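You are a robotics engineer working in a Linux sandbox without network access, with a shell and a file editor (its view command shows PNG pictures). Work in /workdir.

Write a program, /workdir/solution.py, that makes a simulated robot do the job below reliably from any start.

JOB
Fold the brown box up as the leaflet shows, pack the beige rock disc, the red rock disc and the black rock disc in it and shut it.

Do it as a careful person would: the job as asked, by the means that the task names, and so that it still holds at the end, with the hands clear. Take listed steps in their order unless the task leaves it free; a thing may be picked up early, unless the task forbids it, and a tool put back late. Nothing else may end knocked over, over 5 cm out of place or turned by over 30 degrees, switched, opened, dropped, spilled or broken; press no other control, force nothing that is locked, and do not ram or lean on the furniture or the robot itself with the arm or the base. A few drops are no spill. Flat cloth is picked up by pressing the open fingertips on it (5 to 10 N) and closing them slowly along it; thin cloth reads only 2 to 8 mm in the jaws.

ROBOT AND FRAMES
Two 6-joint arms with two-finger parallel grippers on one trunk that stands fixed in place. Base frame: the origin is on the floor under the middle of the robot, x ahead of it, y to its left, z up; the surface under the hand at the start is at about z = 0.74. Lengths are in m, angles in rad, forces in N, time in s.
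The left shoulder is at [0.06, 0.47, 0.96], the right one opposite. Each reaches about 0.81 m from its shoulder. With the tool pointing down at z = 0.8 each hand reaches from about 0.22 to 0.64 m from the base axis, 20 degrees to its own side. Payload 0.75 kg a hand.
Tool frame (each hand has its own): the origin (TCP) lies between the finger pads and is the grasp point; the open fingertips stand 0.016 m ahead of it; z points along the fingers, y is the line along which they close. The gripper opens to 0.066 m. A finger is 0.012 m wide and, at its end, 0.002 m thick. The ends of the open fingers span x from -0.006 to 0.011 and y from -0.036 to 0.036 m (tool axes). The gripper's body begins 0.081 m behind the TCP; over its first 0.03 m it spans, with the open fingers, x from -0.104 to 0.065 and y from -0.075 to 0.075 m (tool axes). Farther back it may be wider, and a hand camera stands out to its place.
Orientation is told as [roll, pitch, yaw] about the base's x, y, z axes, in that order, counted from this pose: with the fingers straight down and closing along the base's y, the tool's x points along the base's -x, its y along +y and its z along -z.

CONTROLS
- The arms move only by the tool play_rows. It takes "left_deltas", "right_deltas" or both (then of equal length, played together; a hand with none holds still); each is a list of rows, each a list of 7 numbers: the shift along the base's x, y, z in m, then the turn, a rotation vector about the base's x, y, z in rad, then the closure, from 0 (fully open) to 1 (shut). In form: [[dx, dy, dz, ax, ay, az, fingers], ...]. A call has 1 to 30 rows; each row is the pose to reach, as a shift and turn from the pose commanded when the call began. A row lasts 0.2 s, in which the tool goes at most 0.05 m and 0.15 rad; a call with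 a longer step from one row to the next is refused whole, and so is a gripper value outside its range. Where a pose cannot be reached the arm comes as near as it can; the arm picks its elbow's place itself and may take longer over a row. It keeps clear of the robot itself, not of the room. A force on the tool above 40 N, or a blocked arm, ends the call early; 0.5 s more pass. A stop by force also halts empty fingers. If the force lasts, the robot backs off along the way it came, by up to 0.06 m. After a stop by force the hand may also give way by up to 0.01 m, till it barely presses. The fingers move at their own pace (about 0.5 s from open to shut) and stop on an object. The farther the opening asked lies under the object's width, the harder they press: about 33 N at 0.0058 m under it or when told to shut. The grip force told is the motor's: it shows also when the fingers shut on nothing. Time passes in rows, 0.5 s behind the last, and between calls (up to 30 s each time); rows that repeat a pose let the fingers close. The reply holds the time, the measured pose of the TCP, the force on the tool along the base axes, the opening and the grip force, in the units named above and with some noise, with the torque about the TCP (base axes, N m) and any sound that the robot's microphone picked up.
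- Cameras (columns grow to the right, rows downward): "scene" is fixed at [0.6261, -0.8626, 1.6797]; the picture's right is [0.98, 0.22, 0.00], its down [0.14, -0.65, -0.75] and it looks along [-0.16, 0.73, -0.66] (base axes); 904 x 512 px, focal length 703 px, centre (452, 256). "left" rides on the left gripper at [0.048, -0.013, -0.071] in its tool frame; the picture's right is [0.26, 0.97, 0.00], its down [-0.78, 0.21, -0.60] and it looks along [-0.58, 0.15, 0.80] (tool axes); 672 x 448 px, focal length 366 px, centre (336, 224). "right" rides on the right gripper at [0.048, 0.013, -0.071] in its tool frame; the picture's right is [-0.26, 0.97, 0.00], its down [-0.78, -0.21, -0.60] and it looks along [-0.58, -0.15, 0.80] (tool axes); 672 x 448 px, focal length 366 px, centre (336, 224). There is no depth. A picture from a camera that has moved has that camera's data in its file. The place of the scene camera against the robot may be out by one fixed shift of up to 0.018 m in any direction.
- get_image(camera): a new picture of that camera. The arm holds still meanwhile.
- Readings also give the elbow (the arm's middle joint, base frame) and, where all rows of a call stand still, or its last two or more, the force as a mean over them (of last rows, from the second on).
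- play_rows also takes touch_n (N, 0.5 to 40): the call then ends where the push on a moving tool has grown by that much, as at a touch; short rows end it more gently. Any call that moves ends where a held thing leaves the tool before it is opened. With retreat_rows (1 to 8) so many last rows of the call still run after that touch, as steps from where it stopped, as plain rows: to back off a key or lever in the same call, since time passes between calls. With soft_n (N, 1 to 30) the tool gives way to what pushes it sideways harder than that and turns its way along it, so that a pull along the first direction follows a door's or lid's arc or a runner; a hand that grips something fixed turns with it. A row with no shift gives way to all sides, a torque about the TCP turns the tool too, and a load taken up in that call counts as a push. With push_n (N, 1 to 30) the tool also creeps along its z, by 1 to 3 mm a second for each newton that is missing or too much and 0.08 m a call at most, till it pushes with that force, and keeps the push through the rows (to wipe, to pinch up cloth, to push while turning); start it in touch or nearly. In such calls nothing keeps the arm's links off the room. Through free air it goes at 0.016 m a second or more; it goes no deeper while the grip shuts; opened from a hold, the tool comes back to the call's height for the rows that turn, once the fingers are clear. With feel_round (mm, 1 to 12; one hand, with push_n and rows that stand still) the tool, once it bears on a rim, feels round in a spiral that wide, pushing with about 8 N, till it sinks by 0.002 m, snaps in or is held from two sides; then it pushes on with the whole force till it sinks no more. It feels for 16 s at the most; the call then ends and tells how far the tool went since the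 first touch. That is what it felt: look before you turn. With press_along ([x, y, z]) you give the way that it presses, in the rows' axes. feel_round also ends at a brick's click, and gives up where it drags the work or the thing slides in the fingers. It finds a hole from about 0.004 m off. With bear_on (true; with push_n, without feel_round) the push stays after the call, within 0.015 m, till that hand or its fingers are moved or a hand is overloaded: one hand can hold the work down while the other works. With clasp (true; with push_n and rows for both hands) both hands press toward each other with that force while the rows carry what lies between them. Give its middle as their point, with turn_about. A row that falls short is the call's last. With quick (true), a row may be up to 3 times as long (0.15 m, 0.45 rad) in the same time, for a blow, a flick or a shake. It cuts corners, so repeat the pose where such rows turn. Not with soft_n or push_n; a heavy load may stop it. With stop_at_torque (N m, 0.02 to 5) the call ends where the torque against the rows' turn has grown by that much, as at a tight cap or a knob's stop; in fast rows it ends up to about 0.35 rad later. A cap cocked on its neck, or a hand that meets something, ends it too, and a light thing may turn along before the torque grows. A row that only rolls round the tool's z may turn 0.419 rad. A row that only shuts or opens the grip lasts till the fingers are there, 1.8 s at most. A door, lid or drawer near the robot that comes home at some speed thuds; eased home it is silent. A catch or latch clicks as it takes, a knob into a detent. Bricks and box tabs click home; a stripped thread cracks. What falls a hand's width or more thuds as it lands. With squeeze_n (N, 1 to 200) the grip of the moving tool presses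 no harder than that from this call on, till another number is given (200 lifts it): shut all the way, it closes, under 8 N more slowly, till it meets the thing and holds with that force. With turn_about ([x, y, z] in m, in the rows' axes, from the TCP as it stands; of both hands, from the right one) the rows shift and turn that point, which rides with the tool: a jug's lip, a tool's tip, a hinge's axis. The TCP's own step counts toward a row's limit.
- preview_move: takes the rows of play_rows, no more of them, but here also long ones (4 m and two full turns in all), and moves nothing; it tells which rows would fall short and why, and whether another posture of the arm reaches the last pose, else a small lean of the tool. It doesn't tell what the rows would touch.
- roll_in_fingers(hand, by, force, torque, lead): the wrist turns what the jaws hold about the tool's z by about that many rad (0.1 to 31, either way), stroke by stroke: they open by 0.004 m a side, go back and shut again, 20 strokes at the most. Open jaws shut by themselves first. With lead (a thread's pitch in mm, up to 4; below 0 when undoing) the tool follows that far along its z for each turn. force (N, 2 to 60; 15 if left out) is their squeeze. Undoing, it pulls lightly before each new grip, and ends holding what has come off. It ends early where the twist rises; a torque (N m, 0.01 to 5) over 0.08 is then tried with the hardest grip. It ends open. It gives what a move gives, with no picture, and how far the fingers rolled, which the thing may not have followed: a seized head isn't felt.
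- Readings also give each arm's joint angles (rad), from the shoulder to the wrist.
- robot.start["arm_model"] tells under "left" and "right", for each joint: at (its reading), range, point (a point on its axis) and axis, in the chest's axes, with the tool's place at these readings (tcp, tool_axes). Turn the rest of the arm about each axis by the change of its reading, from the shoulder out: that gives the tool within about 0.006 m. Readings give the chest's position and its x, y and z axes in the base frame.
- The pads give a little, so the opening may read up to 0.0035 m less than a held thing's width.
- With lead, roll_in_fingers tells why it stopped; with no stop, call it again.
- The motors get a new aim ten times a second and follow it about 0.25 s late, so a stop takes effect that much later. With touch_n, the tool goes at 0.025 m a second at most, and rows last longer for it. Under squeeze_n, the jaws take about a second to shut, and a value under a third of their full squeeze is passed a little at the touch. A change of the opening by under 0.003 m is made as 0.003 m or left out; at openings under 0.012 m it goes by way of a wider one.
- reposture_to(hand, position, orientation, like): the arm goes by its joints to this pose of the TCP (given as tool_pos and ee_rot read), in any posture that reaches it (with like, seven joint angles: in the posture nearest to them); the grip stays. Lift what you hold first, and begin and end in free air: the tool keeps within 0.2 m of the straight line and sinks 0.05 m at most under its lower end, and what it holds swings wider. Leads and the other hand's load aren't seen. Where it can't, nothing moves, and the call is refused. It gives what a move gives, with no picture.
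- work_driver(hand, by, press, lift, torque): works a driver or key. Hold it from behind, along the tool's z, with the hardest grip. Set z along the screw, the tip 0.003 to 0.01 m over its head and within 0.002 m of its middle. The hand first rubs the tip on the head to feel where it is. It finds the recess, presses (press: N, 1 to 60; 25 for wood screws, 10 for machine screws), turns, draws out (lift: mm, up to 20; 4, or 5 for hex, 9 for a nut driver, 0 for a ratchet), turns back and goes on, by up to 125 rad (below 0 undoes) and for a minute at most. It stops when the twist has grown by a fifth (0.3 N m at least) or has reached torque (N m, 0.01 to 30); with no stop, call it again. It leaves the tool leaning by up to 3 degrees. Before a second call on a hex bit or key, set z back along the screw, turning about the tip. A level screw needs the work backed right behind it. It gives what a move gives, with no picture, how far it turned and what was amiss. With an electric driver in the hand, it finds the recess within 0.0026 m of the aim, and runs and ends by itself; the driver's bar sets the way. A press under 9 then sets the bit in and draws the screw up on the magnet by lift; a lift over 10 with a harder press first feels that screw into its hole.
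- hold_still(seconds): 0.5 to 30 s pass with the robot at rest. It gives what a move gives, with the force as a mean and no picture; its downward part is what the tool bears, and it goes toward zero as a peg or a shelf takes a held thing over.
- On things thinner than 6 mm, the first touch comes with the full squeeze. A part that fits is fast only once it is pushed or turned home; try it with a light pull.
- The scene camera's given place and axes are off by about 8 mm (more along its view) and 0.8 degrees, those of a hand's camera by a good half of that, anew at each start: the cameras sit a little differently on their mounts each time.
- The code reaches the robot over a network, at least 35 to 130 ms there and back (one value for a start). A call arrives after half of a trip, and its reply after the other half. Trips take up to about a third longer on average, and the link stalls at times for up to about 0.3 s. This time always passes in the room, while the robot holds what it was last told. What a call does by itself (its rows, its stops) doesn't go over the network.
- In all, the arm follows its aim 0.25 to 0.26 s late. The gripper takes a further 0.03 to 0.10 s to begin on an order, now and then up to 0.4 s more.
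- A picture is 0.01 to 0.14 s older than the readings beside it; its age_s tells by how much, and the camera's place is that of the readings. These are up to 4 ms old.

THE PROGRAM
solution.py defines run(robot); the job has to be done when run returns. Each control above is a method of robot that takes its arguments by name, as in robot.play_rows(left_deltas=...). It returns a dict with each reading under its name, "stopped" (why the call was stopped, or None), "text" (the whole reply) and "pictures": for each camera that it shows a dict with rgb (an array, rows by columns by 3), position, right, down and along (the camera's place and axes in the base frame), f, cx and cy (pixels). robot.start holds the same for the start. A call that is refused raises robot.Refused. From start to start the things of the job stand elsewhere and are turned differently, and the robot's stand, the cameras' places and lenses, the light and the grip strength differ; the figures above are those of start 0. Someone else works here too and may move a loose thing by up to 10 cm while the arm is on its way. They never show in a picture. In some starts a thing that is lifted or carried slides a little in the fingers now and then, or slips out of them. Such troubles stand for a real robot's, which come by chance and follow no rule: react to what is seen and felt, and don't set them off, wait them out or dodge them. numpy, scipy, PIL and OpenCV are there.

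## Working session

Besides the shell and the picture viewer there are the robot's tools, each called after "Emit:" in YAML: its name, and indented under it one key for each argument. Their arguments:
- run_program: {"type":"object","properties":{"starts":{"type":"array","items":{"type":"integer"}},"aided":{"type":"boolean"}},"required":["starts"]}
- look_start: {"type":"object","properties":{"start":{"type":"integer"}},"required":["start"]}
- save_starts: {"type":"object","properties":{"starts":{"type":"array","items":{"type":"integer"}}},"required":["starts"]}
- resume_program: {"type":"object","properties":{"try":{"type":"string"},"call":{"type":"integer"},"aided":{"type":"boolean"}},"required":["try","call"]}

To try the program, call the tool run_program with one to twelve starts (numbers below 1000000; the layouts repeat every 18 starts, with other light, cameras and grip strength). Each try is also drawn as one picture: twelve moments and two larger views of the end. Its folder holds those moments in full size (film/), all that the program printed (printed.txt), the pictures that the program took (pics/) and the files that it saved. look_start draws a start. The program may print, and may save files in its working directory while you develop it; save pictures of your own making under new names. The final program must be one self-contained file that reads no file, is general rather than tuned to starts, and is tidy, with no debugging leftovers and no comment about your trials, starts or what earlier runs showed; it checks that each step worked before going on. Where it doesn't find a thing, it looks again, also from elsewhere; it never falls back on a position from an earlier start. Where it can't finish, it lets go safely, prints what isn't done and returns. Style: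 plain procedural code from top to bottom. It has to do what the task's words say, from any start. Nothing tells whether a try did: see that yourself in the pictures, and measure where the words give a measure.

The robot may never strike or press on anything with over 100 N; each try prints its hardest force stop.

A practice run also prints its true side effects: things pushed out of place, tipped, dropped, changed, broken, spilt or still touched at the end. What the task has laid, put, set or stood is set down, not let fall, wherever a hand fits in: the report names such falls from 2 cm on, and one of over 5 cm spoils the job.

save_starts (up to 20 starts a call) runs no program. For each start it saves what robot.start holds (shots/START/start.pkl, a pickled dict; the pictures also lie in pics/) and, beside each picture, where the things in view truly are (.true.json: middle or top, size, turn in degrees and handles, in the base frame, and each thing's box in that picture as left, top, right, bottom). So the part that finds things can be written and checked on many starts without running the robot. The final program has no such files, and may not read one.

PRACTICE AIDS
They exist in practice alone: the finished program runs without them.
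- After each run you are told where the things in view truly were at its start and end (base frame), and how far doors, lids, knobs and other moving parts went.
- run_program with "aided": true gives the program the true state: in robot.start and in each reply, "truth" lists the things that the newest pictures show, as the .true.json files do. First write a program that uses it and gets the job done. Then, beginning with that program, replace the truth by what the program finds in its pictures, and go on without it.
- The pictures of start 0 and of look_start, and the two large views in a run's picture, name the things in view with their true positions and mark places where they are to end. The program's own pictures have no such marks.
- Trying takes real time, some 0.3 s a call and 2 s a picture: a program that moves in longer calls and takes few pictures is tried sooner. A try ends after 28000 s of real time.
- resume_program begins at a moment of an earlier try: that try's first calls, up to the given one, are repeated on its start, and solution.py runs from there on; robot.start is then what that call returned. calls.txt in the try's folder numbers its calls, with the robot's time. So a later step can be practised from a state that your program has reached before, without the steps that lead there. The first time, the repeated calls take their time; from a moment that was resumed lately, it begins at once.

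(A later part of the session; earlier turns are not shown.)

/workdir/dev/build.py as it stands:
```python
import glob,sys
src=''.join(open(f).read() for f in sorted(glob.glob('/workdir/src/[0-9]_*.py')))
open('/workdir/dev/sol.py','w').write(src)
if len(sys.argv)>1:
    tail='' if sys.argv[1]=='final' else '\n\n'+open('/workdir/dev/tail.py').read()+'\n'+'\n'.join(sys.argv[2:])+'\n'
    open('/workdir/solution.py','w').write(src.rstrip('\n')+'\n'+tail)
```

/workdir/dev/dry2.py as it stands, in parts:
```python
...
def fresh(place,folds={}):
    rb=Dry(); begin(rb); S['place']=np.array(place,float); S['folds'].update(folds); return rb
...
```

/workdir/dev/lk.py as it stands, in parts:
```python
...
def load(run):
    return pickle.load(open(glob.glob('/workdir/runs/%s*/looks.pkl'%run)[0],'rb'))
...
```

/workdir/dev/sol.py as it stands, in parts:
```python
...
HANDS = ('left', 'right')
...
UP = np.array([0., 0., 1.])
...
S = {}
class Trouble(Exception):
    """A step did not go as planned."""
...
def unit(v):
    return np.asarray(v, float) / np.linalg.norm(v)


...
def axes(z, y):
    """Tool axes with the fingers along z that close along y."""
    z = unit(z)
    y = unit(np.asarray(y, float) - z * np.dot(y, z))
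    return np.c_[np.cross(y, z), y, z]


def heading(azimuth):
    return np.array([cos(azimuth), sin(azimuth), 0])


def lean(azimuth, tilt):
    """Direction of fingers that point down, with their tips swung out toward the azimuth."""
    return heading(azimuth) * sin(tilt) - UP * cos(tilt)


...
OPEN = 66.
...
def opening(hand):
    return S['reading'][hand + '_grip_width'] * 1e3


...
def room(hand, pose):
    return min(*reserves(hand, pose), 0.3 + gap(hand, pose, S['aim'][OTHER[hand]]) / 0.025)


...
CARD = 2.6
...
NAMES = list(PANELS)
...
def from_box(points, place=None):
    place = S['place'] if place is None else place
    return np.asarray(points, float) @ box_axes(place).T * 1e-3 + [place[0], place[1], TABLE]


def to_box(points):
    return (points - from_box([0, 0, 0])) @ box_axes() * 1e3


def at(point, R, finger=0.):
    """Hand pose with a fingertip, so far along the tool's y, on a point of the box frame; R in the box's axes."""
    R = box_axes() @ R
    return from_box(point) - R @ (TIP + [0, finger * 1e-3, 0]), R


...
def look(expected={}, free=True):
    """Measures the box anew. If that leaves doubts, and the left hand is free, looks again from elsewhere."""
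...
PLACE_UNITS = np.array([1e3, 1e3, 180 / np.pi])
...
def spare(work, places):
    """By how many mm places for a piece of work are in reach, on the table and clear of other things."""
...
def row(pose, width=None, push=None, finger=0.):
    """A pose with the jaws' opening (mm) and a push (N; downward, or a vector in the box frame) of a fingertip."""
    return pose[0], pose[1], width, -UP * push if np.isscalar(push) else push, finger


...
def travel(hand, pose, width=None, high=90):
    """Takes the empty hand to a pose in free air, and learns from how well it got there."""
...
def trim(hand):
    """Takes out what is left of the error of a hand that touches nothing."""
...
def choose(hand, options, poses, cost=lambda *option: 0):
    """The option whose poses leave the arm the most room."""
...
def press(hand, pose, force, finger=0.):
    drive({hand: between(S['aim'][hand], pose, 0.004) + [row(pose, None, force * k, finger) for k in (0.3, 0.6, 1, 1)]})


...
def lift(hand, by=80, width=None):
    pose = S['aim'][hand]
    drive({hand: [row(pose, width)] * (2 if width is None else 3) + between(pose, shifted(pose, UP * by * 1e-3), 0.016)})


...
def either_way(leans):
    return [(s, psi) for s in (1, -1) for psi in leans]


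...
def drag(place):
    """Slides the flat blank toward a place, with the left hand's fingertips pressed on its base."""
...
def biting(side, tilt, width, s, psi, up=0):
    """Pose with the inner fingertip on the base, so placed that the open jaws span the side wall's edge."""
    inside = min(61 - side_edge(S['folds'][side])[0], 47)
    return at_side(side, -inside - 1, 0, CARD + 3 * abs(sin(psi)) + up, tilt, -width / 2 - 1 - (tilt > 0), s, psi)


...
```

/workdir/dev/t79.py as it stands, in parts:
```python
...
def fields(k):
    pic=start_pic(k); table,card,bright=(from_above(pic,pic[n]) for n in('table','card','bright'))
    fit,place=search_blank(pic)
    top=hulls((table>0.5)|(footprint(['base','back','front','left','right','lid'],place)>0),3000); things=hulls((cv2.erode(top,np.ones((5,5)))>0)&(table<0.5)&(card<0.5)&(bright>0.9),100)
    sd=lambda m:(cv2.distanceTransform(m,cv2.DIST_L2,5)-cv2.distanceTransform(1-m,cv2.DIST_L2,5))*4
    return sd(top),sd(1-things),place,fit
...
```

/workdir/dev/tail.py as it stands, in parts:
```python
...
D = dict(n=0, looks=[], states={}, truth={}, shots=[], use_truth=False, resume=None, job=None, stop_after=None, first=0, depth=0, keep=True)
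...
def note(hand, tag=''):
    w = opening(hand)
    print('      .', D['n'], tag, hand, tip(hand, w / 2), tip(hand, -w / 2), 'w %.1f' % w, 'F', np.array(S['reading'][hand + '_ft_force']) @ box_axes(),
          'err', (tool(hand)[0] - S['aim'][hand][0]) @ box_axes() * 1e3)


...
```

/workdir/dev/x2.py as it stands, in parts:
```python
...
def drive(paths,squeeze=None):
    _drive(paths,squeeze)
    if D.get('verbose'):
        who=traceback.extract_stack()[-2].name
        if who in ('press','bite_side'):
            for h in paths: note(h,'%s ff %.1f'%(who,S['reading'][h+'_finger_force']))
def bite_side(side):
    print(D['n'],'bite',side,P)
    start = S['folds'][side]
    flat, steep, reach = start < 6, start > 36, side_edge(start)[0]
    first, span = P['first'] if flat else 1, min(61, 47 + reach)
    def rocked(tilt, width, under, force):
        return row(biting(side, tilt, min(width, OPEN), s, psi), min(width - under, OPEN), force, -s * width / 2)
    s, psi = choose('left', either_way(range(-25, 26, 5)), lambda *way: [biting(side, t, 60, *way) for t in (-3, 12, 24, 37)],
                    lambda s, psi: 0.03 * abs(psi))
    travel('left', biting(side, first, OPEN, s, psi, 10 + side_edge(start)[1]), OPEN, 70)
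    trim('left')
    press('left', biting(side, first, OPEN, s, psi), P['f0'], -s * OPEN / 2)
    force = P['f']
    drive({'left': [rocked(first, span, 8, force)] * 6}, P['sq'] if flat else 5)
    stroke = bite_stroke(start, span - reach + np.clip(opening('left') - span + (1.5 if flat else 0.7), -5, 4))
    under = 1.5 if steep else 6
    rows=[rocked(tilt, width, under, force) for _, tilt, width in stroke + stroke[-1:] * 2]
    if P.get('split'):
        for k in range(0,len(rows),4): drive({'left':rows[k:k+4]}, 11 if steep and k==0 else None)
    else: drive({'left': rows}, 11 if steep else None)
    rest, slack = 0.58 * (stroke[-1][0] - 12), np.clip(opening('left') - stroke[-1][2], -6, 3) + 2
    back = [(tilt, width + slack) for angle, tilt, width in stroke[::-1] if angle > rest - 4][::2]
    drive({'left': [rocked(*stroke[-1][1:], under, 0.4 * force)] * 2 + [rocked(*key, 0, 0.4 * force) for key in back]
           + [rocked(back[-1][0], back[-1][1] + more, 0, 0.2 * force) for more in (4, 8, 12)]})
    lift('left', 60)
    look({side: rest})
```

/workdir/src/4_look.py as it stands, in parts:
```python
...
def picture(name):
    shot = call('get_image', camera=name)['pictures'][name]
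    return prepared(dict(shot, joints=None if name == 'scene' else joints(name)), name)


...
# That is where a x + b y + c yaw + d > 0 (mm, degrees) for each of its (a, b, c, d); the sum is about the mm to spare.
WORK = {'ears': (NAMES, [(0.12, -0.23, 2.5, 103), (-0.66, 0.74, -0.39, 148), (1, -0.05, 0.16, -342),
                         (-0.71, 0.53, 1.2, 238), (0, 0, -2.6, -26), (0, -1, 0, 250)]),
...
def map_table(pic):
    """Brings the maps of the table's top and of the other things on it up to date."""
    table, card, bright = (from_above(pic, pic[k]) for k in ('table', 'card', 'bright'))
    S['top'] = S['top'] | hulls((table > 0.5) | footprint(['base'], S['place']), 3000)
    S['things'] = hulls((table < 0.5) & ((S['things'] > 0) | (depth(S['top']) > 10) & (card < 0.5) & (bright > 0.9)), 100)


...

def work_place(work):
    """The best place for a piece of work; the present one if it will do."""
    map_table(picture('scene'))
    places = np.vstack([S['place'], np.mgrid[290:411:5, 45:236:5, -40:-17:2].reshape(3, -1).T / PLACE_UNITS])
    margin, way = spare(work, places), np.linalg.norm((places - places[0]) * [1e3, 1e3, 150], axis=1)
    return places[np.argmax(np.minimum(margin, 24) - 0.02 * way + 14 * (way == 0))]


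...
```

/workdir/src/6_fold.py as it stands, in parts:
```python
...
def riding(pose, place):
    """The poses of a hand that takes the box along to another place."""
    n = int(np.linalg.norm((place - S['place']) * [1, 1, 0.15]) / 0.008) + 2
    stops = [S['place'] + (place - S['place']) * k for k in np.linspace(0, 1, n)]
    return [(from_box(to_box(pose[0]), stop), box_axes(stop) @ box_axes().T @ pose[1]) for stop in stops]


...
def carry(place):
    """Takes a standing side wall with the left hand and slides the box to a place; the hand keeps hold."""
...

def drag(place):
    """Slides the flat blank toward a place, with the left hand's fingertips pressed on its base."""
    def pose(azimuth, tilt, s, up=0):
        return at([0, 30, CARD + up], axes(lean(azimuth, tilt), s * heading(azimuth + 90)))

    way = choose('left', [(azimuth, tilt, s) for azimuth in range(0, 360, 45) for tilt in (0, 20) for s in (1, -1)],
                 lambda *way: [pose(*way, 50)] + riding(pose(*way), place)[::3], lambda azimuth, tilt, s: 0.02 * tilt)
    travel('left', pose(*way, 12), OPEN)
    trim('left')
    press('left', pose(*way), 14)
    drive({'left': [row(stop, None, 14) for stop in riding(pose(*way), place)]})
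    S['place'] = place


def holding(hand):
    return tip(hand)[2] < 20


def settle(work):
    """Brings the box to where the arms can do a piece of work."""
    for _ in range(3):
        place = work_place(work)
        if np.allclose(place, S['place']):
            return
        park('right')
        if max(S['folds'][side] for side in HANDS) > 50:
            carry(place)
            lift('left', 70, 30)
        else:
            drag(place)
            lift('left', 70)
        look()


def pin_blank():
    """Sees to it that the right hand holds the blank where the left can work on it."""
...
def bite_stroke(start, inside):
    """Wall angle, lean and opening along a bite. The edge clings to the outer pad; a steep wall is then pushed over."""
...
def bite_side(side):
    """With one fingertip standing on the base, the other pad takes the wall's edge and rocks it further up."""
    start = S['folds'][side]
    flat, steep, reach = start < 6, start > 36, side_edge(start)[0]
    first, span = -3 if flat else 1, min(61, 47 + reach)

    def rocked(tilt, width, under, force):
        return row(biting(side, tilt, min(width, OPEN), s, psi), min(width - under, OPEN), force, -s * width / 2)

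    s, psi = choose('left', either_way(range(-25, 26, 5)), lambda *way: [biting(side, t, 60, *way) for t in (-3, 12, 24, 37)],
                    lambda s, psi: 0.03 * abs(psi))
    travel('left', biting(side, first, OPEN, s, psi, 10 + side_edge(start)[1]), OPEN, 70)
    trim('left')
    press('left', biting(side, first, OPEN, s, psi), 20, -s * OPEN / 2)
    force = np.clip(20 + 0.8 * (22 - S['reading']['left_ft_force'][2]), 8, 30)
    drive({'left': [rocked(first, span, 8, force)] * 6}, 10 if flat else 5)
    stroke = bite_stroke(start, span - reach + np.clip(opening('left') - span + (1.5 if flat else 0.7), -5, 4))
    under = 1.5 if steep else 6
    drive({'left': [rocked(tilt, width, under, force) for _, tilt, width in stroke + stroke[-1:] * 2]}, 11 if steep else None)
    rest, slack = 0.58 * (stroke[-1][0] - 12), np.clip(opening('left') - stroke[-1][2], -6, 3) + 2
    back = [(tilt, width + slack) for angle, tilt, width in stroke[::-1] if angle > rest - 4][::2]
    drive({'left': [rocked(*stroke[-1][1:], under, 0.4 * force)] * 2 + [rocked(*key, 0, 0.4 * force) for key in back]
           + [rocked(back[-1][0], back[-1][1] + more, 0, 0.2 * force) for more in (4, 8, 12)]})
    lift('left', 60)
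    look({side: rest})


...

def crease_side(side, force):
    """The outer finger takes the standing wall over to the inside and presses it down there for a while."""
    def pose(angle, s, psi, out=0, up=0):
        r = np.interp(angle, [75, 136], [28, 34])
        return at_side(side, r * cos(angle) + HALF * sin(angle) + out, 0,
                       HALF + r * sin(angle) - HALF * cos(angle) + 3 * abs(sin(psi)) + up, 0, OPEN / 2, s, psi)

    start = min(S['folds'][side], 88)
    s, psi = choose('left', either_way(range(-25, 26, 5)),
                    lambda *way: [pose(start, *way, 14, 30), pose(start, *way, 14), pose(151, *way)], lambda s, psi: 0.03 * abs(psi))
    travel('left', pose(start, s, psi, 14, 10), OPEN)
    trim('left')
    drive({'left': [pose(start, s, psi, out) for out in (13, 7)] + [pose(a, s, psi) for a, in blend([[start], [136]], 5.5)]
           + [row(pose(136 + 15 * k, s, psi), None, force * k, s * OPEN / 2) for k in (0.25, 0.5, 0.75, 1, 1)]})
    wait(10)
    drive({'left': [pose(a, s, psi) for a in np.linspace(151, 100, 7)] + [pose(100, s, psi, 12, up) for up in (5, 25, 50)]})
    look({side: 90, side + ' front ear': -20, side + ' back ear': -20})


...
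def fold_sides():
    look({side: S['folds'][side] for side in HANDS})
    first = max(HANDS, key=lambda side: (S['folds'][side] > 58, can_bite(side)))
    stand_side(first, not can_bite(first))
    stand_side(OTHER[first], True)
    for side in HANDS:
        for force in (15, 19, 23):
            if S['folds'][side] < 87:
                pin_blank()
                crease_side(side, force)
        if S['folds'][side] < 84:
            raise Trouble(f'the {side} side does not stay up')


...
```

Emit:
resume_program:
  try: "082_start9"
  call: 40
  aided: true

```text
start 9: the program ran to its end; ended at 98 s after 18 calls; force stops 1, the hardest at 47 N; side effects: disc box is still touched; disc box right side is still touched; picture: runs/084_start9/film.png
truly, at the start (base frame, m): brown box middle [0.294, 0.091, 0.741], turned -36.0 degrees; rock disc middle [0.619, -0.18, 0.753], turned 59.0 degrees; brown box inside top [0.295, 0.093, 0.743], turned -36.0 degrees; rock disc middle [0.542, -0.157, 0.753], turned 74.0 degrees; rock disc middle [0.465, -0.135, 0.753], turned 89.0 degrees; brown box back wall middle [0.343, 0.159, 0.741], turned to -0.0 degrees (shut 90.0, open 0.0); brown box lid middle [0.389, 0.222, 0.741], turned to -0.0 degrees (shut 90.0, open 0.0); brown box right back ear middle [0.438, 0.089, 0.741], turned to 0.0 degrees (shut 90.0, open 0.0); brown box right side middle [0.389, 0.022, 0.741], turned to 0.0 degrees (shut 90.0, open 0.0); brown box left back ear middle [0.247, 0.228, 0.741], turned to 0.0 degrees (shut 90.0, open 0.0); brown box left side middle [0.198, 0.161, 0.741], turned to 0.0 degrees (shut 90.0, open 0.0); brown box front wall middle [0.245, 0.024, 0.741], turned to -0.0 degrees (shut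 90.0, open 0.0); brown box right lid wing middle [0.477, 0.16, 0.741], turned to 0.0 degrees (shut 90.0, open 0.0); brown box left lid wing middle [0.303, 0.287, 0.741], turned to 0.0 degrees (shut 90.0, open 0.0); brown box wall top middle [0.23, 0.004, 0.741], turned to -0.0 degrees (shut 90.0, open 0.0); brown box right front ear middle [0.339, -0.047, 0.741], turned to -0.0 degrees (shut 90.0, open 0.0)
truly, at the end (base frame, m): brown box middle [0.293, 0.092, 0.741], turned -36.0 degrees; rock disc middle [0.619, -0.18, 0.753], turned 59.0 degrees; rock disc middle [0.542, -0.157, 0.753], turned 74.0 degrees; rock disc middle [0.465, -0.135, 0.753], turned 89.0 degrees; brown box right side middle [0.388, 0.024, 0.748], turned to 18.1 degrees (shut 90.0, open 0.0); brown box right front ear middle [0.338, -0.045, 0.748], turned to 0.0 degrees (shut 90.0, open 0.0); brown box right back ear middle [0.436, 0.091, 0.748], turned to 0.0 degrees (shut 90.0, open 0.0); brown box front wall middle [0.244, 0.025, 0.742], turned to 0.0 degrees (shut 90.0, open 0.0); brown box back wall middle [0.341, 0.16, 0.741], turned to 0.0 degrees (shut 90.0, open 0.0); brown box wall top middle [0.229, 0.005, 0.742], turned to 0.0 degrees (shut 90.0, open 0.0); brown box right lid wing middle [0.476, 0.162, 0.742], turned to 0.0 degrees (shut 90.0, open 0.0); brown box inner wall middle [0.215, -0.015, 0.742], turned to -0.0 degrees (shut 90.0, open 0.0); brown box lid middle [0.387, 0.223, 0.742], turned to 0.0 degrees (shut 90.0, open 0.0); brown box left side middle [0.197, 0.161, 0.742], turned to 0.0 degrees (shut 90.0, open 0.0); brown box left front ear middle [0.147, 0.092, 0.742], turned to 0.0 degrees (shut 90.0, open 0.0); disc tray middle [0.542, -0.157, 0.744], turned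 74.0 degrees
truly, parts that move: brown box back wall turns from 90 (shut) to 0 (open) degrees: -0 at the start, -0 to -0 on the way, 0 at the end; brown box lid turns from 90 (shut) to 0 (open) degrees: -0 at the start, -0 to -0 on the way, 0 at the end; brown box right back ear turns from 90 (shut) to 0 (open) degrees: 0 at the start, 0 to 0 on the way, 0 at the end; brown box right side turns from 90 (shut) to 0 (open) degrees: 0 at the start, 0 to 37.3 on the way, 18.1 at the end; brown box left back ear turns from 90 (shut) to 0 (open) degrees: 0 at the start, 0 to 0 on the way, 0 at the end; brown box left side turns from 90 (shut) to 0 (open) degrees: 0 at the start, 0 to 0 on the way, 0 at the end; brown box front wall turns from 90 (shut) to 0 (open) degrees: -0 at the start, -0 to -0 on the way, 0 at the end; brown box right lid wing turns from 90 (shut) to 0 (open) degrees: 0 at the start, 0 to 0 on the way, 0 at the end
40 bite right {'first': -3, 'f0': 20, 'f': 30, 'sq': 10, 'split': True}
      . 45 press ff 0.0 left [146.   -0.3  -1.9] [80.9 -0.3  1. ] w 65.2 F [-2.   0.2 26.7] err [ 1.6 -0.3 -1.3]
      . 46 bite_side ff 9.0 left [140.1  -0.5  -1.4] [81.5 -0.5  1.2] w 58.7 F [ 6.7 -2.3 37.3] err [ 1.4 -0.5 -1. ]
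      . 47 bite_side ff 8.8 left [140.   -0.4   4.6] [81.8 -0.5  1.9] w 58.3 F [ 9.5 -2.6 23.7] err [ 1.1 -0.4 -0.7]
      . 48 bite_side ff 9.6 left [136.8   0.2  15.9] [81.3  0.   2.4] w 57.1 F [13.7 -4.4 19.5] err [ 0.6  0.2 -0.9]
      . 49 bite_side ff 8.8 left [129.3   0.5  25.8] [79.7  0.2  2.6] w 54.7 F [10.5 -3.6 22.3] err [-0.8  0.2 -1.5]
      . 50 bite_side ff 0.0 left [118.1   1.3  29.5] [78.8  0.8  1.8] w 48.1 F [ 6.7 -3.3 19.3] err [-2.9  1.  -4.1]
      . 51 bite_side ff 0.0 left [118.1   1.1  30.9] [79.4  0.8  2.7] w 47.9 F [ 8.4 -3.2 18.9] err [-2.4  0.8 -3.3]
      . 52 bite_side ff 0.1 left [139.7  -0.6  20.6] [76.2 -0.3  2.2] w 66.1 F [-9.4  2.7 10.3] err [-3.3 -0.5 -1.2]
    55 look moved [-1.4  1.2  0.3] err [-4.1  0.3 -0. ] right 18(-3) cpu 0.7
55 bite right {'first': -3, 'f0': 20, 'f': 30, 'sq': 10, 'split': True}
      . 57 press ff 0.2 left [142.6   0.1   2.4] [76.5  0.   1.8] w 66.1 F [-2.2  0.7 27.8] err [-2.   0.1 -1.1]
      >> 58 play_rows stopped in row 3 (left hand): the force on the tool passed its limit at 47 N (the readings are from after the stop); the commanded pose is now the measured one []
TROUBLE stopped in row 3 (left hand): the force on the tool passed its limit at 47 N (the readings are from after the stop); the commanded pose is now the measured one
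END calls 58 t 98.2
```

```bash
cd /workdir && python3 - <<'EOF'
s=open('dev/x2.py').read()
s=s.replace("drive({'left': [rocked(first, span, 8, force)] * 6}","drive({'left': [rocked(first, span, 8, P['f0'])] * 6}")
s=s.replace("rows=[rocked(tilt, width, under, force) for _, tilt, width in stroke + stroke[-1:] * 2]",
"rows=[rocked(tilt, width, under, min(force, P['f0']+2.5*k)) for k,(_, tilt, width) in enumerate(stroke + stroke[-1:] * 2)]")
open('dev/x2.py','w').write(s)
EOF
cat > dev/x2a.py <<'EOF'
D['resume']=('082_start9',40)
P=dict(first=-3,f0=21,f=29,sq=10,split=False)
def job():
    D['verbose']=True
    for k in range(6):
        if S['folds']['right']<58: bite_side('right')
D['job']=job
EOF
python3 dev/build.py dev "$(cat dev/x2.py dev/x2a.py)"
```

```text
(no output)
```

Emit:
resume_program:
  try: "082_start9"
  call: 40
  aided: true

```text
start 9: the program ran to its end; ended at 146 s after 36 calls; force stops 0; side effects: disc box is still touched; disc box right side is still touched; picture: runs/085_start9/film.png
truly, at the start (base frame, m): brown box middle [0.294, 0.091, 0.741], turned -36.0 degrees; rock disc middle [0.619, -0.18, 0.753], turned 59.0 degrees; brown box inside top [0.295, 0.093, 0.743], turned -36.0 degrees; rock disc middle [0.542, -0.157, 0.753], turned 74.0 degrees; rock disc middle [0.465, -0.135, 0.753], turned 89.0 degrees; brown box back wall middle [0.343, 0.159, 0.741], turned to -0.0 degrees (shut 90.0, open 0.0); brown box lid middle [0.389, 0.222, 0.741], turned to -0.0 degrees (shut 90.0, open 0.0); brown box right back ear middle [0.438, 0.089, 0.741], turned to 0.0 degrees (shut 90.0, open 0.0); brown box right side middle [0.389, 0.022, 0.741], turned to 0.0 degrees (shut 90.0, open 0.0); brown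 box left back ear middle [0.247, 0.228, 0.741], turned to 0.0 degrees (shut 90.0, open 0.0); brown box left side middle [0.198, 0.161, 0.741], turned to 0.0 degrees (shut 90.0, open 0.0); brown box front wall middle [0.245, 0.024, 0.741], turned to -0.0 degrees (shut 90.0, open 0.0); brown box right lid wing middle [0.477, 0.16, 0.741], turned to 0.0 degrees (shut 90.0, open 0.0); brown box left lid wing middle [0.303, 0.287, 0.741], turned to 0.0 degrees (shut 90.0, open 0.0); brown box wall top middle [0.23, 0.004, 0.741], turned to -0.0 degrees (shut 90.0, open 0.0); brown box right front ear middle [0.339, -0.047, 0.741], turned to -0.0 degrees (shut 90.0, open 0.0)
truly, at the end (base frame, m): brown box middle [0.277, 0.109, 0.741], turned -36.0 degrees; rock disc middle [0.619, -0.18, 0.753], turned 59.0 degrees; rock disc middle [0.542, -0.157, 0.753], turned 74.0 degrees; rock disc middle [0.465, -0.135, 0.753], turned 89.0 degrees; brown box right side middle [0.341, 0.062, 0.755], turned to 141.8 degrees (shut 90.0, open 0.0); brown box right back ear middle [0.393, 0.125, 0.759], turned to -14.4 degrees (shut 90.0, open 0.0); brown box right front ear middle [0.295, -0.009, 0.76], turned to -14.4 degrees (shut 90.0, open 0.0); brown box front wall middle [0.228, 0.041, 0.742], turned to 0.0 degrees (shut 90.0, open 0.0); brown box back wall middle [0.326, 0.176, 0.741], turned to 0.0 degrees (shut 90.0, open 0.0); brown box wall top middle [0.213, 0.021, 0.742], turned to -0.0 degrees (shut 90.0, open 0.0); brown box inner wall middle [0.199, 0.001, 0.742], turned to -0.0 degrees (shut 90.0, open 0.0); brown box right lid wing middle [0.461, 0.177, 0.742], turned to 0.0 degrees (shut 90.0, open 0.0); brown box lid middle [0.372, 0.239, 0.742], turned to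 -0.0 degrees (shut 90.0, open 0.0); brown box left side middle [0.182, 0.178, 0.742], turned to 0.0 degrees (shut 90.0, open 0.0); brown box left back ear middle [0.23, 0.245, 0.742], turned to 0.1 degrees (shut 90.0, open 0.0); brown box left front ear middle [0.131, 0.109, 0.742], turned to 0.0 degrees (shut 90.0, open 0.0)
truly, parts that move: brown box back wall turns from 90 (shut) to 0 (open) degrees: -0 at the start, -0 to -0 on the way, 0 at the end; brown box lid turns from 90 (shut) to 0 (open) degrees: -0 at the start, -0 to -0 on the way, -0 at the end; brown box right back ear turns from 90 (shut) to 0 (open) degrees: 0 at the start, -14.4 to 0 on the way, -14.4 at the end; brown box right side turns from 90 (shut) to 0 (open) degrees: 0 at the start, 0 to 141.8 on the way, 141.8 at the end; brown box left back ear turns from 90 (shut) to 0 (open) degrees: 0 at the start, 0 to 0.1 on the way, 0.1 at the end; brown box left side turns from 90 (shut) to 0 (open) degrees: 0 at the start, 0 to 0 on the way, 0 at the end; brown box front wall turns from 90 (shut) to 0 (open) degrees: -0 at the start, -0 to 0.1 on the way, 0 at the end; brown box right lid wing turns from 90 (shut) to 0 (open) degrees: 0 at the start, 0 to 0 on the way, 0 at the end
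40 bite right {'first': -3, 'f0': 21, 'f': 29, 'sq': 10, 'split': False}
      . 45 press ff 0.0 left [146.6  -0.4  -1. ] [81.4 -0.4  1.7] w 65.2 F [ 5.  -1.9 27.8] err [ 2.1 -0.4 -0.4]
      . 46 bite_side ff 9.3 left [140.   -0.5  -0.4] [81.6 -0.5  1.9] w 58.5 F [ 0.3  0.2 12.5] err [ 1.4 -0.5 -0.2]
      . 47 bite_side ff 8.5 left [121.1   0.5  33.5] [79.5  0.2  2.7] w 51.7 F [10.5 -3.4 17.4] err [-0.8  0.4 -2. ]
      . 48 bite_side ff 0.2 left [140.6   0.1  20.8] [77.4  0.2  2.4] w 65.9 F [-7.5  1.5  6. ] err [-2.2  0.1 -1. ]
    51 look moved [-4.9  4.1  0.4] err [-4.2  0.9  0.1] right 23(-4) cpu 0.6
51 bite right {'first': -3, 'f0': 21, 'f': 29, 'sq': 10, 'split': False}
      . 56 press ff 0.4 left [142.9   0.1   2.9] [76.8  0.3  1.7] w 66.1 F [-2.7  0.5 25.9] err [-0.9  0.2 -0.9]
      . 57 bite_side ff 5.5 left [135.9   0.6   3.1] [77.6  0.6  2.2] w 58.3 F [ 5.2 -1.7 13.3] err [-1.5  0.5 -0.5]
      . 58 bite_side ff 1.9 left [112.4   2.1  28.7] [76.9  1.7  2.9] w 43.9 F [ 7.9 -2.4 16.1] err [-2.4  1.9 -2.7]
      . 59 bite_side ff 1.0 left [138.7  -0.3  13. ] [74.3 -0.   1.5] w 65.5 F [-9.6  3.7  8.9] err [-3.3 -0.3 -1.6]
    62 look moved [-5.8  6.   0.1] err [-4.2  0.2  0.1] right 34(-4) cpu 0.6
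62 bite right {'first': -3, 'f0': 21, 'f': 29, 'sq': 10, 'split': False}
      . 66 press ff 1.0 left [140.3  -0.1   2.5] [74.8 -0.3  1.5] w 65.5 F [ 1.  -1.  28.8] err [-0.  -0.1 -1.2]
      . 67 bite_side ff 4.8 left [129.1  -0.4   1.9] [75.1 -0.5  1.3] w 54.0 F [-3.7  1.4 14.1] err [-2.9 -0.5 -1.6]
      . 68 bite_side ff 0.0 left [104.5  -0.5  24.6] [75.1 -1.   3.2] w 36.4 F [ 6.  -0.6 17.4] err [-1.8 -0.7 -2.9]
      . 69 bite_side ff 0.9 left [132.5  -0.3  13.1] [71.9 -0.3  2.6] w 61.6 F [-10.1   4.6  13.7] err [-2.5 -0.3 -0.7]
    72 look moved [-6.2  6.9 -0.7] err [-5.2  1.5 -0.2] right 50 cpu 0.6
72 bite right {'first': -3, 'f0': 21, 'f': 29, 'sq': 10, 'split': False}
      . 74 press ff 0.0 left [131.3  -0.3   2.7] [65.3 -0.4  1.7] w 66.1 F [ 1.2 -2.  26.1] err [-0.4 -0.3 -1. ]
      . 75 bite_side ff 3.1 left [119.6   0.1   2.3] [65.4  0.1  1.9] w 54.2 F [-1.6  1.3 15.5] err [-3.6  0.  -1.1]
      >> 76 play_rows None ["left hand out of reach, approached as far as the arm can: row 27 (row 27: the arm would meet the robot's body; short by 0.004 m and 0.0 rad)"]
TROUBLE an arm fell short
END calls 76 t 145.7
```

```bash
cd /workdir && cat dev/dry3.py | head -80; ls shots | tr '\n' ' '
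```

```text
from dry2 import *
import sol
F=pickle.load(open('/workdir/dev/fields.pkl','rb')); L=pickle.load(open('/workdir/dev/lay.pkl','rb'))
def look(expected={},free=True):
    S['folds'].update(expected)
    if free and OVER: sol.overlook('left', from_box([0, 0.7 * max(box_height() - 50, 0), 0]), 0.22 + 0.0008 * box_height())
sol.look=look; sol.picture=lambda n:None; sol.map_table=lambda p:None
def spot(pic,c): 
    return None if c in S['packed'] else np.r_[L[K]['discs'][('beige','red','black').index(c)][:2],0.744]
sol.spot_disc=spot
OVER='over' in sys.argv
for K in [int(a) for a in sys.argv[1:] if a.isdigit()] or range(18):
    rb=fresh(L[K]['box']); S['top']=(F[K][0]>0).astype('u1'); S['things']=(F[K][1]<0).astype('u1'); print(K,end=' '); out=[]
    for title,step in STEPS[1:]:
        S['thingr']=40 if step is pack else 8.5
        try: step()
        except Trouble as e: out.append('    TROUBLE %s %s'%(title,e)); break
        finally: out+=['    %s %s'%(k,v) for k,v in worst(rb,0.3).items()]; rb.log=[]
        if step in(fold_ears,fold_front,fold_lid): print(S['place']*PLACE_UNITS,end=' ')
    print('sim',round(rb.t),'calls',rb.n); print('\n'.join(out),end='\n'*bool(out))
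0 1 10 11 12 13 14 15 16 17 2 3 4 5 6 7 8 9 
```

```bash
cd /workdir && cat dev/dry2.py | head -90; cd dev; python3 -c "
import pickle,numpy as np
np.set_printoptions(precision=0,suppress=True,linewidth=200)
L=pickle.load(open('lay.pkl','rb'))
for k in range(18): print(k,np.array(L[k]['box'])*[1e3,1e3,57.3], {a:np.array(b)*1e3 for a,b in L[k].items() if a not in('box','discs')}, (np.array(L[k]['discs'])[:,:2]*1e3).ravel())
"
```

```text
"""runs the program against a stand-in robot that follows its aims exactly"""
import sys,pickle,time; sys.path.insert(0,'/workdir/dev')
import sol; from sol import *
np.set_printoptions(precision=2,suppress=True,linewidth=220)
class Refused(Exception): pass
class Dry:
    Refused=Refused
    def __init__(s):
        s.t=0; s.n=0; s.low=9; s.log=[]
        s.start={h+'_joint angles':list(np.insert(inverse(h,PARK[h])[0],2,0)) for h in HANDS}
    def reply(s):
        r=dict(stopped=None,text='',t=s.t); s.n+=1
        for h in HANDS:
            r[h+'_joint angles']=list(np.insert(inverse(h,S['aim'][h])[0],2,0)); r[h+'_ft_force']=[0,0,20]
            r[h+'_grip_width']=max(S['width'][h],S.get('thing',2.6) if h=='left' else S.get('thingr',8.5))*1e-3
        if S['width']['right']==8: r['text']='heard: click, click'
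        return r
    def play_rows(s,**k):
        s.t+=0.2*len(k.get('left_deltas') or k['right_deltas'])+0.5; return s.reply()
    def hold_still(s,seconds): s.t+=seconds; return s.reply()
    def reposture_to(s,**k): return s.reply()
_cf=sol.command_for
def command_for(hand,pose,push=None,finger=0.):
    r=np.r_[reserves(hand,pose),gap(hand,pose,S['aim'][OTHER[hand]])/0.025+0.3]; rb=S['robot']
    f=sys._getframe(1); names=[]
    while f and len(names)<6: names.append(f.f_code.co_name); f=f.f_back
    names=[n for n in names if n not in('drive','move','<listcomp>','trim','press','grip','lift','front_stroke')]
    rb.log.append((hand,'/'.join(names[:2]),r,pose)); return _cf(hand,pose,push,finger)
sol.command_for=command_for
def worst(rb,lim=0.7):
    out={}
    for h,n,r,_ in rb.log: out[h,n]=np.minimum(out.get((h,n),r),r)
    return {k:v for k,v in out.items() if v.min()<lim}
def fresh(place,folds={}):
    rb=Dry(); begin(rb); S['place']=np.array(place,float); S['folds'].update(folds); return rb
if __name__=='__main__':
    L=pickle.load(open('/workdir/dev/lay.pkl','rb'))
    rb=fresh(L[int(sys.argv[1])]['box'])
    for title,step in STEPS[1:]:
        t=time.time(); S['thingr']=40 if step is pack else 8.5; step(); print(title,'sim',round(rb.t),'calls',rb.n,'cpu',round(time.time()-t,1))
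        for k,v in worst(rb).items(): print('    ',k,v)
        rb.log=[]Traceback (most recent call last):
  File "<string>", line 5, in <module>
    for k in range(18): print(k,np.array(L[k]['box'])*[1e3,1e3,57.3], {a:np.array(b)*1e3 for a,b in L[k].items() if a not in('box','discs')}, (np.array(L[k]['discs'])[:,:2]*1e3).ravel())
                                                                         ~~~~~~~~~~~^~~~
TypeError: unsupported operand type(s) for *: 'dict' and 'float'
```

```bash
cd /workdir/dev; cat > t81.py <<'EOF'
from dry2 import *
F=pickle.load(open('/workdir/dev/fields.pkl','rb')); L=pickle.load(open('/workdir/dev/lay.pkl','rb'))
np.set_printoptions(precision=1,suppress=True,linewidth=200)
for K in range(18):
    rb=fresh(L[K]['box']); S['top']=(F[K][0]>0).astype('u1'); S['things']=(F[K][1]<0).astype('u1')
    def bite(side): return max(min(room('left', biting(side, t, 60, *w)) for t in (-3,12,24,37)) for w in either_way(range(-25,26,5)))
    b=[bite(s) for s in HANDS]
    P=np.mgrid[290:411:5,45:236:5].reshape(2,-1).T; P=np.c_[P,np.full(len(P),S['place'][2]*57.3)]/PLACE_UNITS
    m=spare('ears',P); i=m.argmax()
    print(K,S['place']*PLACE_UNITS,'bite l/r',np.array(b),'spare now',spare('ears',S['place']),'best shifted',P[i]*PLACE_UNITS,m[i].round(1))
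EOF
python3 t81.py
```

```text
0 [317. 175. -45.] bite l/r [2.1 3.3] spare now [-40.9] best shifted [360. 140. -45.] 1.5
1 [372.  75. -69.] bite l/r [ 4.3 -1.5] spare now [-69.2] best shifted [315.  50. -69.] -43.2
2 [322. 180. -48.] bite l/r [3.2 3. ] spare now [-36.7] best shifted [355. 130. -48.] -4.3
3 [357.  63. -37.] bite l/r [ 3.3 -1.9] spare now [-26.6] best shifted [375. 170. -37.] 16.4
4 [318.  87. -33.] bite l/r [-0.2  1.9] spare now [-33.6] best shifted [380. 180. -33.] 23.7
5 [335. 100. -54.] bite l/r [4.2 1.6] spare now [-20.6] best shifted [340. 100. -54.] -15.6
6 [382. 220. -46.] bite l/r [4.2 3.6] spare now [-16.8] best shifted [355. 130. -46.] -0.9
7 [370.  91. -44.] bite l/r [ 3.9 -2.3] spare now [-29.3] best shifted [360. 140. -44.] 3.8
8 [325. 159. -45.] bite l/r [2.8 3.3] spare now [-32.1] best shifted [360. 140. -45.] 1.5
9 [294.  91. -36.] bite l/r [-1.6  2.6] spare now [-58.3] best shifted [375. 170. -36.] 18.6
10 [320. 101. -53.] bite l/r [3.9 2.2] spare now [-35.5] best shifted [345. 110. -53.] -13.4
11 [364.  66. -52.] bite l/r [ 4.5 -3.3] spare now [-47.9] best shifted [345. 110. -52.] -11.1
12 [314.  94. -55.] bite l/r [4. 2.] spare now [-41.5] best shifted [340. 100. -55.] -16.7
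13 [374.  80. -28.] bite l/r [2.8 0.7] spare now [-28.7] best shifted [390. 200. -28.] 33.5
14 [313.  75. -62.] bite l/r [4.6 1.2] spare now [-42.7] best shifted [325.  70. -62.] -30.4
15 [329. 180. -47.] bite l/r [3.5 3. ] spare now [-29.5] best shifted [355. 130. -47.] -1.8
16 [324. 105. -54.] bite l/r [4.  2.2] spare now [-31.9] best shifted [340. 100. -54.] -15.6
17 [323.  96. -53.] bite l/r [4.  1.8] spare now [-32.3] best shifted [345. 110. -53.] -13.4
```

```bash
cd /workdir && cat > dev/x2a.py <<'EOF'
D['resume']=('082_start9',40)
def job():
    for place in ([340,130,-36],[375,170,-36],[375,170,-24],[375,170,-44]):
        place=np.array(place)/PLACE_UNITS
        drag(place); note('left'); lift('left',70); look()
D['job']=job
EOF
python3 dev/build.py dev "$(cat dev/x2.py dev/x2a.py)"
```

```text
(no output)
```

Emit:
resume_program:
  try: "082_start9"
  call: 40
  aided: true

```text
start 9: the program ran to its end; ended at 116 s after 35 calls; force stops 0; side effects: none; picture: runs/086_start9/film.png
truly, at the start (base frame, m): brown box middle [0.294, 0.091, 0.741], turned -36.0 degrees; rock disc middle [0.619, -0.18, 0.753], turned 59.0 degrees; brown box inside top [0.295, 0.093, 0.743], turned -36.0 degrees; rock disc middle [0.542, -0.157, 0.753], turned 74.0 degrees; rock disc middle [0.465, -0.135, 0.753], turned 89.0 degrees; brown box back wall middle [0.343, 0.159, 0.741], turned to -0.0 degrees (shut 90.0, open 0.0); brown box lid middle [0.389, 0.222, 0.741], turned to -0.0 degrees (shut 90.0, open 0.0); brown box right back ear middle [0.438, 0.089, 0.741], turned to 0.0 degrees (shut 90.0, open 0.0); brown box right side middle [0.389, 0.022, 0.741], turned to 0.0 degrees (shut 90.0, open 0.0); brown box left back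 ear middle [0.247, 0.228, 0.741], turned to 0.0 degrees (shut 90.0, open 0.0); brown box left side middle [0.198, 0.161, 0.741], turned to 0.0 degrees (shut 90.0, open 0.0); brown box front wall middle [0.245, 0.024, 0.741], turned to -0.0 degrees (shut 90.0, open 0.0); brown box right lid wing middle [0.477, 0.16, 0.741], turned to 0.0 degrees (shut 90.0, open 0.0); brown box left lid wing middle [0.303, 0.287, 0.741], turned to 0.0 degrees (shut 90.0, open 0.0); brown box wall top middle [0.23, 0.004, 0.741], turned to -0.0 degrees (shut 90.0, open 0.0); brown box right front ear middle [0.339, -0.047, 0.741], turned to -0.0 degrees (shut 90.0, open 0.0)
truly, at the end (base frame, m): brown box middle [0.379, 0.164, 0.741], turned -36.0 degrees; rock disc middle [0.619, -0.18, 0.753], turned 59.0 degrees; brown box inside top [0.38, 0.165, 0.743], turned -36.0 degrees; rock disc middle [0.542, -0.157, 0.753], turned 74.0 degrees; rock disc middle [0.465, -0.135, 0.753], turned 89.0 degrees; brown box back wall middle [0.427, 0.232, 0.741], turned to 0.0 degrees (shut 90.0, open 0.0); brown box front wall middle [0.331, 0.096, 0.742], turned to 0.0 degrees (shut 90.0, open 0.0); brown box right side middle [0.475, 0.095, 0.742], turned to 0.0 degrees (shut 90.0, open 0.0); brown box right back ear middle [0.523, 0.163, 0.742], turned to 0.1 degrees (shut 90.0, open 0.0); brown box lid middle [0.473, 0.295, 0.741], turned to -0.0 degrees (shut 90.0, open 0.0); brown box left side middle [0.283, 0.233, 0.742], turned to 0.0 degrees (shut 90.0, open 0.0); brown box left back ear middle [0.331, 0.3, 0.742], turned to 0.1 degrees (shut 90.0, open 0.0); brown box wall top middle [0.316, 0.076, 0.742], turned to 0.0 degrees (shut 90.0, open 0.0); brown box right lid wing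 middle [0.562, 0.235, 0.742], turned to 0.0 degrees (shut 90.0, open 0.0); brown box right front ear middle [0.426, 0.026, 0.742], turned to -0.0 degrees (shut 90.0, open 0.0); brown box inner wall middle [0.302, 0.056, 0.742], turned to 0.0 degrees (shut 90.0, open 0.0)
truly, parts that move: brown box back wall turns from 90 (shut) to 0 (open) degrees: -0 at the start, -0 to -0 on the way, 0 at the end; brown box lid turns from 90 (shut) to 0 (open) degrees: -0 at the start, -0 to -0 on the way, -0 at the end; brown box right back ear turns from 90 (shut) to 0 (open) degrees: 0 at the start, 0 to 0.1 on the way, 0.1 at the end; brown box right side turns from 90 (shut) to 0 (open) degrees: 0 at the start, 0 to 0 on the way, 0 at the end; brown box left back ear turns from 90 (shut) to 0 (open) degrees: 0 at the start, 0 to 0.1 on the way, 0.1 at the end; brown box left side turns from 90 (shut) to 0 (open) degrees: 0 at the start, 0 to 0 on the way, 0 at the end; brown box front wall turns from 90 (shut) to 0 (open) degrees: -0 at the start, -0 to -0 on the way, 0 at the end; brown box right lid wing turns from 90 (shut) to 0 (open) degrees: 0 at the start, 0 to 0 on the way, 0 at the end
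40 t=63 drag([0.34, 0.13, -36.003],)
      . 46  left [-4.5 42.9  2.2] [ -6.4 -22.    2.5] w 65.0 F [-6.  -6.1 16.2] err [ -5.3 -19.6  -0.3]
    49 look moved [-13.  -12.9  -0.3] err [-4.4  0.3  0.1]  cpu 1.0
49 t=80 drag([0.375, 0.17, -36.003],)
      . 55  left [-3.7 50.7  1.6] [ -4.7 -14.8   2. ] w 65.5 F [-2.7 -2.7  8. ] err [ -4.1 -12.   -0.8]
    58 look moved [-13.7 -15.    0.3] err [-4.7  0.2  0.2]  cpu 0.4
58 t=93 drag([0.375, 0.17, -24.002],)
      . 63  left [-3.7 56.5  1.5] [-5.6 -9.   1.5] w 65.5 F [ 5.9 -4.8  6.9] err [-4.7 -6.4 -1.1]
    66 look moved [-13.7  -1.9 -10.6] err [-4.5  0.1  0. ]  cpu 1.0
66 t=103 drag([0.375, 0.17, -44.003],)
      . 72  left [-8.2 56.   1.4] [-5.5 -9.5  1.7] w 65.5 F [-13.7  -4.2  25.1] err [-6.5 -6.6 -1.1]
    75 look moved [-0.5 -5.7  8.5] err [-4.7  0.3  0.1]  cpu 1.0
END calls 75 t 115.4
```

```bash
cd /workdir/dev; cat > t82.py <<'EOF'
from dry2 import *
np.set_printoptions(precision=1,suppress=True,linewidth=200)
rb=fresh([0.35,0.1,0])
for yaw in (-75,-60,-45,-30,-15):
    print('yaw',yaw,'   x:',np.arange(280,461,20))
    for y in range(20,261,40):
        out=[]
        for x in range(280,461,20):
            S['place']=np.array([x,y,yaw])/PLACE_UNITS
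            out.append(max(min(room('left', biting('left', t, 60, *w)) for t in (-3,18,37)) for w in either_way(range(-20,21,10))))
        print('   y %3d'%y,np.array(out))
EOF
python3 t82.py
```

```text
yaw -75    x: [280 300 320 340 360 380 400 420 440 460]
   y  20 [4.2 4.2 3.6 3.5 3.4 3.4 2.9 2.2 1.3 0.2]
   y  60 [4.6 4.9 4.7 4.3 4.1 3.8 3.4 3.4 3.1 3. ]
   y 100 [4.3 4.6 4.9 5.2 4.9 4.5 4.3 3.9 3.6 3.3]
   y 140 [4.2 4.4 4.7 5.  5.3 5.5 4.7 4.8 4.1 4.1]
   y 180 [4.  4.3 4.5 4.8 5.1 5.4 5.7 5.1 4.9 4.6]
   y 220 [3.9 4.2 4.5 4.7 5.  5.3 5.6 5.9 5.  5.1]
   y 260 [3.9 4.1 4.4 4.7 5.  5.3 5.6 5.9 5.9 5. ]
yaw -60    x: [280 300 320 340 360 380 400 420 440 460]
   y  20 [ 2.   3.6  3.9  3.3  2.8  2.1  1.3  0.3 -1.2 -3. ]
   y  60 [2.  3.6 4.1 4.4 4.1 3.8 3.8 3.2 2.4 1.4]
   y 100 [2.  3.6 3.9 4.2 4.4 4.7 4.1 3.7 3.4 3.5]
   y 140 [2.  3.5 3.8 4.  4.3 4.6 4.9 4.5 4.3 3.7]
   y 180 [2.  3.4 3.7 3.9 4.2 4.5 4.8 5.1 4.8 4.5]
   y 220 [2.  3.4 3.6 3.9 4.2 4.5 4.7 5.  5.3 4.9]
   y 260 [2.  3.4 3.6 3.9 4.2 4.5 4.7 5.  5.3 5.6]
yaw -45    x: [280 300 320 340 360 380 400 420 440 460]
   y  20 [-1.5  0.2  1.9  3.5  3.5  2.6  1.4 -0.  -2.9 -3.2]
   y  60 [-1.5  0.2  1.9  3.4  3.6  3.9  3.5  2.5  1.2 -0.6]
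   y 100 [-1.5  0.2  1.9  3.2  3.5  3.7  4.3  4.1  3.3  2.4]
   y 140 [-1.5  0.2  1.9  3.1  3.3  3.6  3.9  4.2  4.4  4. ]
   y 180 [-1.5  0.2  1.9  3.   3.3  3.6  3.8  4.1  4.4  4.6]
   y 220 [-1.5  0.2  1.9  3.   3.3  3.6  3.8  4.1  4.4  4.7]
   y 260 [-1.5  0.2  1.9  3.1  3.3  3.6  3.9  4.1  4.4  4.7]
yaw -30    x: [280 300 320 340 360 380 400 420 440 460]
   y  20 [-4.2 -2.5 -0.9  0.8  2.5  3.2  3.   2.   0.6 -1.5]
   y  60 [-4.2 -2.5 -0.9  0.8  2.5  3.1  3.3  3.4  2.8  1.6]
   y 100 [-4.2 -2.5 -0.9  0.8  2.5  2.8  3.8  3.7  3.5  3.3]
   y 140 [-4.2 -2.5 -0.9  0.8  2.4  2.7  3.7  4.8  4.1  3.7]
   y 180 [-4.2 -2.5 -0.9  0.8  2.4  2.6  3.2  4.3  4.4  4.5]
   y 220 [-4.2 -2.5 -0.9  0.8  2.4  2.6  3.2  3.7  3.8  3.9]
   y 260 [-4.2 -2.5 -0.9  0.8  2.5  2.7  3.2  3.2  3.5  3.7]
yaw -15    x: [280 300 320 340 360 380 400 420 440 460]
   y  20 [-6.1 -4.4 -2.8 -1.1  0.6  2.2  3.   2.9  2.4  1.2]
   y  60 [-6.1 -4.4 -2.8 -1.1  0.6  2.1  3.2  3.3  3.   3.1]
   y 100 [-6.1 -4.4 -2.8 -1.1  0.6  1.9  3.2  3.9  3.6  3.4]
   y 140 [-6.1 -4.4 -2.8 -1.1  0.6  1.9  3.2  4.5  4.2  3.8]
   y 180 [-6.1 -4.4 -2.8 -1.1  0.6  1.7  2.9  4.2  4.9  4.3]
   y 220 [-6.1 -4.4 -2.8 -1.1  0.6  1.7  2.9  4.2  4.8  4.9]
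   y 260 [-6.1 -4.4 -2.8 -1.1  0.6  1.9  2.9  4.1  4.3  4.4]
```

```bash
cd /workdir && python3 - <<'EOF'
import re
s=open('src/6_fold.py').read()
old=s[s.index("def drag(place):"):s.index("def holding(hand):")]
new='''def drag(place):
    """Slides the flat blank to a place, with the left hand's fingertips pressed on its base. That cannot turn it."""
    def pose(azimuth, tilt, s, up=0):
        return at([0, 30, CARD + up], axes(lean(azimuth, tilt), s * heading(azimuth + 90)))

    way = choose('left', [(azimuth, tilt, s) for azimuth in range(0, 360, 45) for tilt in (0, 20) for s in (1, -1)],
                 lambda *way: [pose(*way, 50)] + riding(pose(*way), place)[::3], lambda azimuth, tilt, s: 0.02 * tilt)
    travel('left', pose(*way, 12), OPEN)
    trim('left')
    press('left', pose(*way), 14)
    path, push = riding(pose(*way), place), 14 * (0.4 * unit(to_box(from_box([0, 0, 0], place))) - UP)
    drive({'left': [row(stop, None, push) for stop in path + path[-1:]] + [row(path[-1], None, 10)] * 2})
    S['place'] = place


'''
s=s.replace(old,new)
old=s[s.index("    press('left', biting(side, first, OPEN, s, psi), 20"):s.index("def crease_side")]
new='''    press('left', biting(side, first, OPEN, s, psi), 21, -s * OPEN / 2)
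    drive({'left': [rocked(first, span, 8, 21)] * 6}, 10 if flat else 5)
    stroke = bite_stroke(start, span - reach + np.clip(opening('left') - span + (1.5 if flat else 0.7), -5, 4))
    under = 1.5 if steep else 6
    drive({'left': [rocked(tilt, width, under, min(21 + 2.5 * k, 28))
                    for k, (_, tilt, width) in enumerate(stroke + stroke[-1:] * 2)]}, 11 if steep else None)
    rest, slack = 0.58 * (stroke[-1][0] - 12), np.clip(opening('left') - stroke[-1][2], -6, 3) + 2
    back = [(tilt, width + slack) for angle, tilt, width in stroke[::-1] if angle > rest - 4][::2]
    drive({'left': [rocked(*stroke[-1][1:], under, 9)] * 2 + [rocked(*key, 0, 9) for key in back]
           + [rocked(back[-1][0], back[-1][1] + more, 0, 4) for more in (4, 8, 12)]})
    lift('left', 60)
    look({side: rest})


def stand_side(side):
    """The left side comes first; once it stands, the blank can be taken by it to where the right hand can hold it."""
    for _ in range(12):
        if S['folds'][side] > 58:
            return
        if side == 'left':
            settle('first side')
        else:
            pin_blank()
        bite_side(side)
    raise Trouble(f'the {side} side does not come up')


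'''
s=s.replace(old,new)
old=s[s.index("    first = max(HANDS, key=lambda side: (S['folds'][side] > 58"):s.index("    for side in HANDS:\n        for force in (15")]
s=s.replace(old,"    for side in HANDS:\n        stand_side(side)\n")
s=s.replace("        if max(S['folds'][side] for side in HANDS) > 50:\n            carry(place)","        if has_handle():\n            carry(place)")
open('src/6_fold.py','w').write(s)
s=open('src/4_look.py').read()
s=s.replace("WORK = {'ears': (NAMES,","WORK = {'first side': (NAMES, [(1, 0, -2.2, -402), (-0.66, 0.74, 0, 255)]),\n        'ears': (NAMES,")
old=s[s.index("def work_place(work):"):s.index("    margin, way = spare(work")]
new='''def has_handle():
    return max(S['folds'][side] for side in HANDS) > 50


def work_place(work):
    """The best place for a piece of work; the present one if it will do."""
    map_table(picture('scene'))
    places = np.vstack([S['place'], np.mgrid[290:411:5, 45:236:5, -40:-17:2].reshape(3, -1).T / PLACE_UNITS])
    if not has_handle():
        places[:, 2] = places[0, 2]
'''
s=s.replace(old,new)
open('src/4_look.py','w').write(s)
EOF
python3 dev/build.py; cd dev; sed -i 's/if step in(fold_ears/if step in(fold_sides,fold_ears/' dry3.py; cat >> dry3.py <<'EOF'
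EOF
python3 - <<'EOF'
s=open('dry3.py').read()
s=s.replace("OVER='over'","_drag=sol.drag\ndef drag(p): print('drag',S['place']*PLACE_UNITS,p*PLACE_UNITS,end=' '); _drag(p)\nsol.drag=drag\nOVER='over'")
open('dry3.py','w').write(s)
EOF
time python3 dry3.py
```

```text
0 [380. 175. -30.] [380. 175. -30.] [325.  60. -26.] [325.  60. -26.] sim 614 calls 220
1 [380. 175. -30.] [380. 175. -30.] [325.  60. -26.] [325.  60. -26.] sim 621 calls 220
2 [380. 180. -30.] [380. 180. -30.] [325.  60. -26.] [325.  60. -26.] sim 615 calls 220
3 [380. 160. -24.] [380. 160. -24.] [325.  60. -26.] [325.  60. -26.] sim 620 calls 220
4 drag [318.  87. -33.] [355.  85. -33.] [380. 160. -24.] [380. 160. -24.] [325.  60. -26.] [325.  60. -26.] sim 631 calls 225
5 [380. 170. -28.] [380. 170. -28.] [325.  60. -26.] [325.  60. -26.] sim 617 calls 220
6 [385. 215. -30.] [385. 215. -30.] [365.  60. -36.] [335. 105. -24.] sim 636 calls 227
7 [380. 160. -24.] [380. 160. -24.] [325.  60. -26.] [325.  60. -26.] sim 618 calls 220
8 [380. 175. -30.] [380. 175. -30.] [325.  60. -26.] [325.  60. -26.] sim 613 calls 220
9 drag [294.  91. -36.] [350.  90. -36.] [380. 160. -24.] [380. 160. -24.] [325.  60. -26.] [325.  60. -26.] sim 633 calls 225
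10 [380. 170. -28.] [380. 170. -28.] [325.  60. -26.] [325.  60. -26.] sim 628 calls 222
11 [380. 160. -24.] [380. 160. -24.] [325.  60. -26.] [325.  60. -26.] sim 621 calls 221
12 [380. 170. -28.] [380. 170. -28.] [325.  60. -26.] [325.  60. -26.] sim 626 calls 221
13 [380. 160. -24.] [380. 160. -24.] [325.  60. -26.] [325.  60. -26.] sim 618 calls 220
14 [380. 170. -28.] [380. 170. -28.] [325.  60. -26.] [325.  60. -26.] sim 618 calls 220
15 [380. 180. -30.] [380. 180. -30.] [325.  60. -26.] [325.  60. -26.] sim 623 calls 221
16 [380. 175. -30.] [380. 175. -30.] [325.  60. -26.] [325.  60. -26.] sim 626 calls 222
17 [380. 165. -26.] [380. 165. -26.] [325.  60. -26.] [325.  60. -26.] sim 622 calls 222
real	1m49.121s
user	1m38.628s
sys	0m13.176s
```

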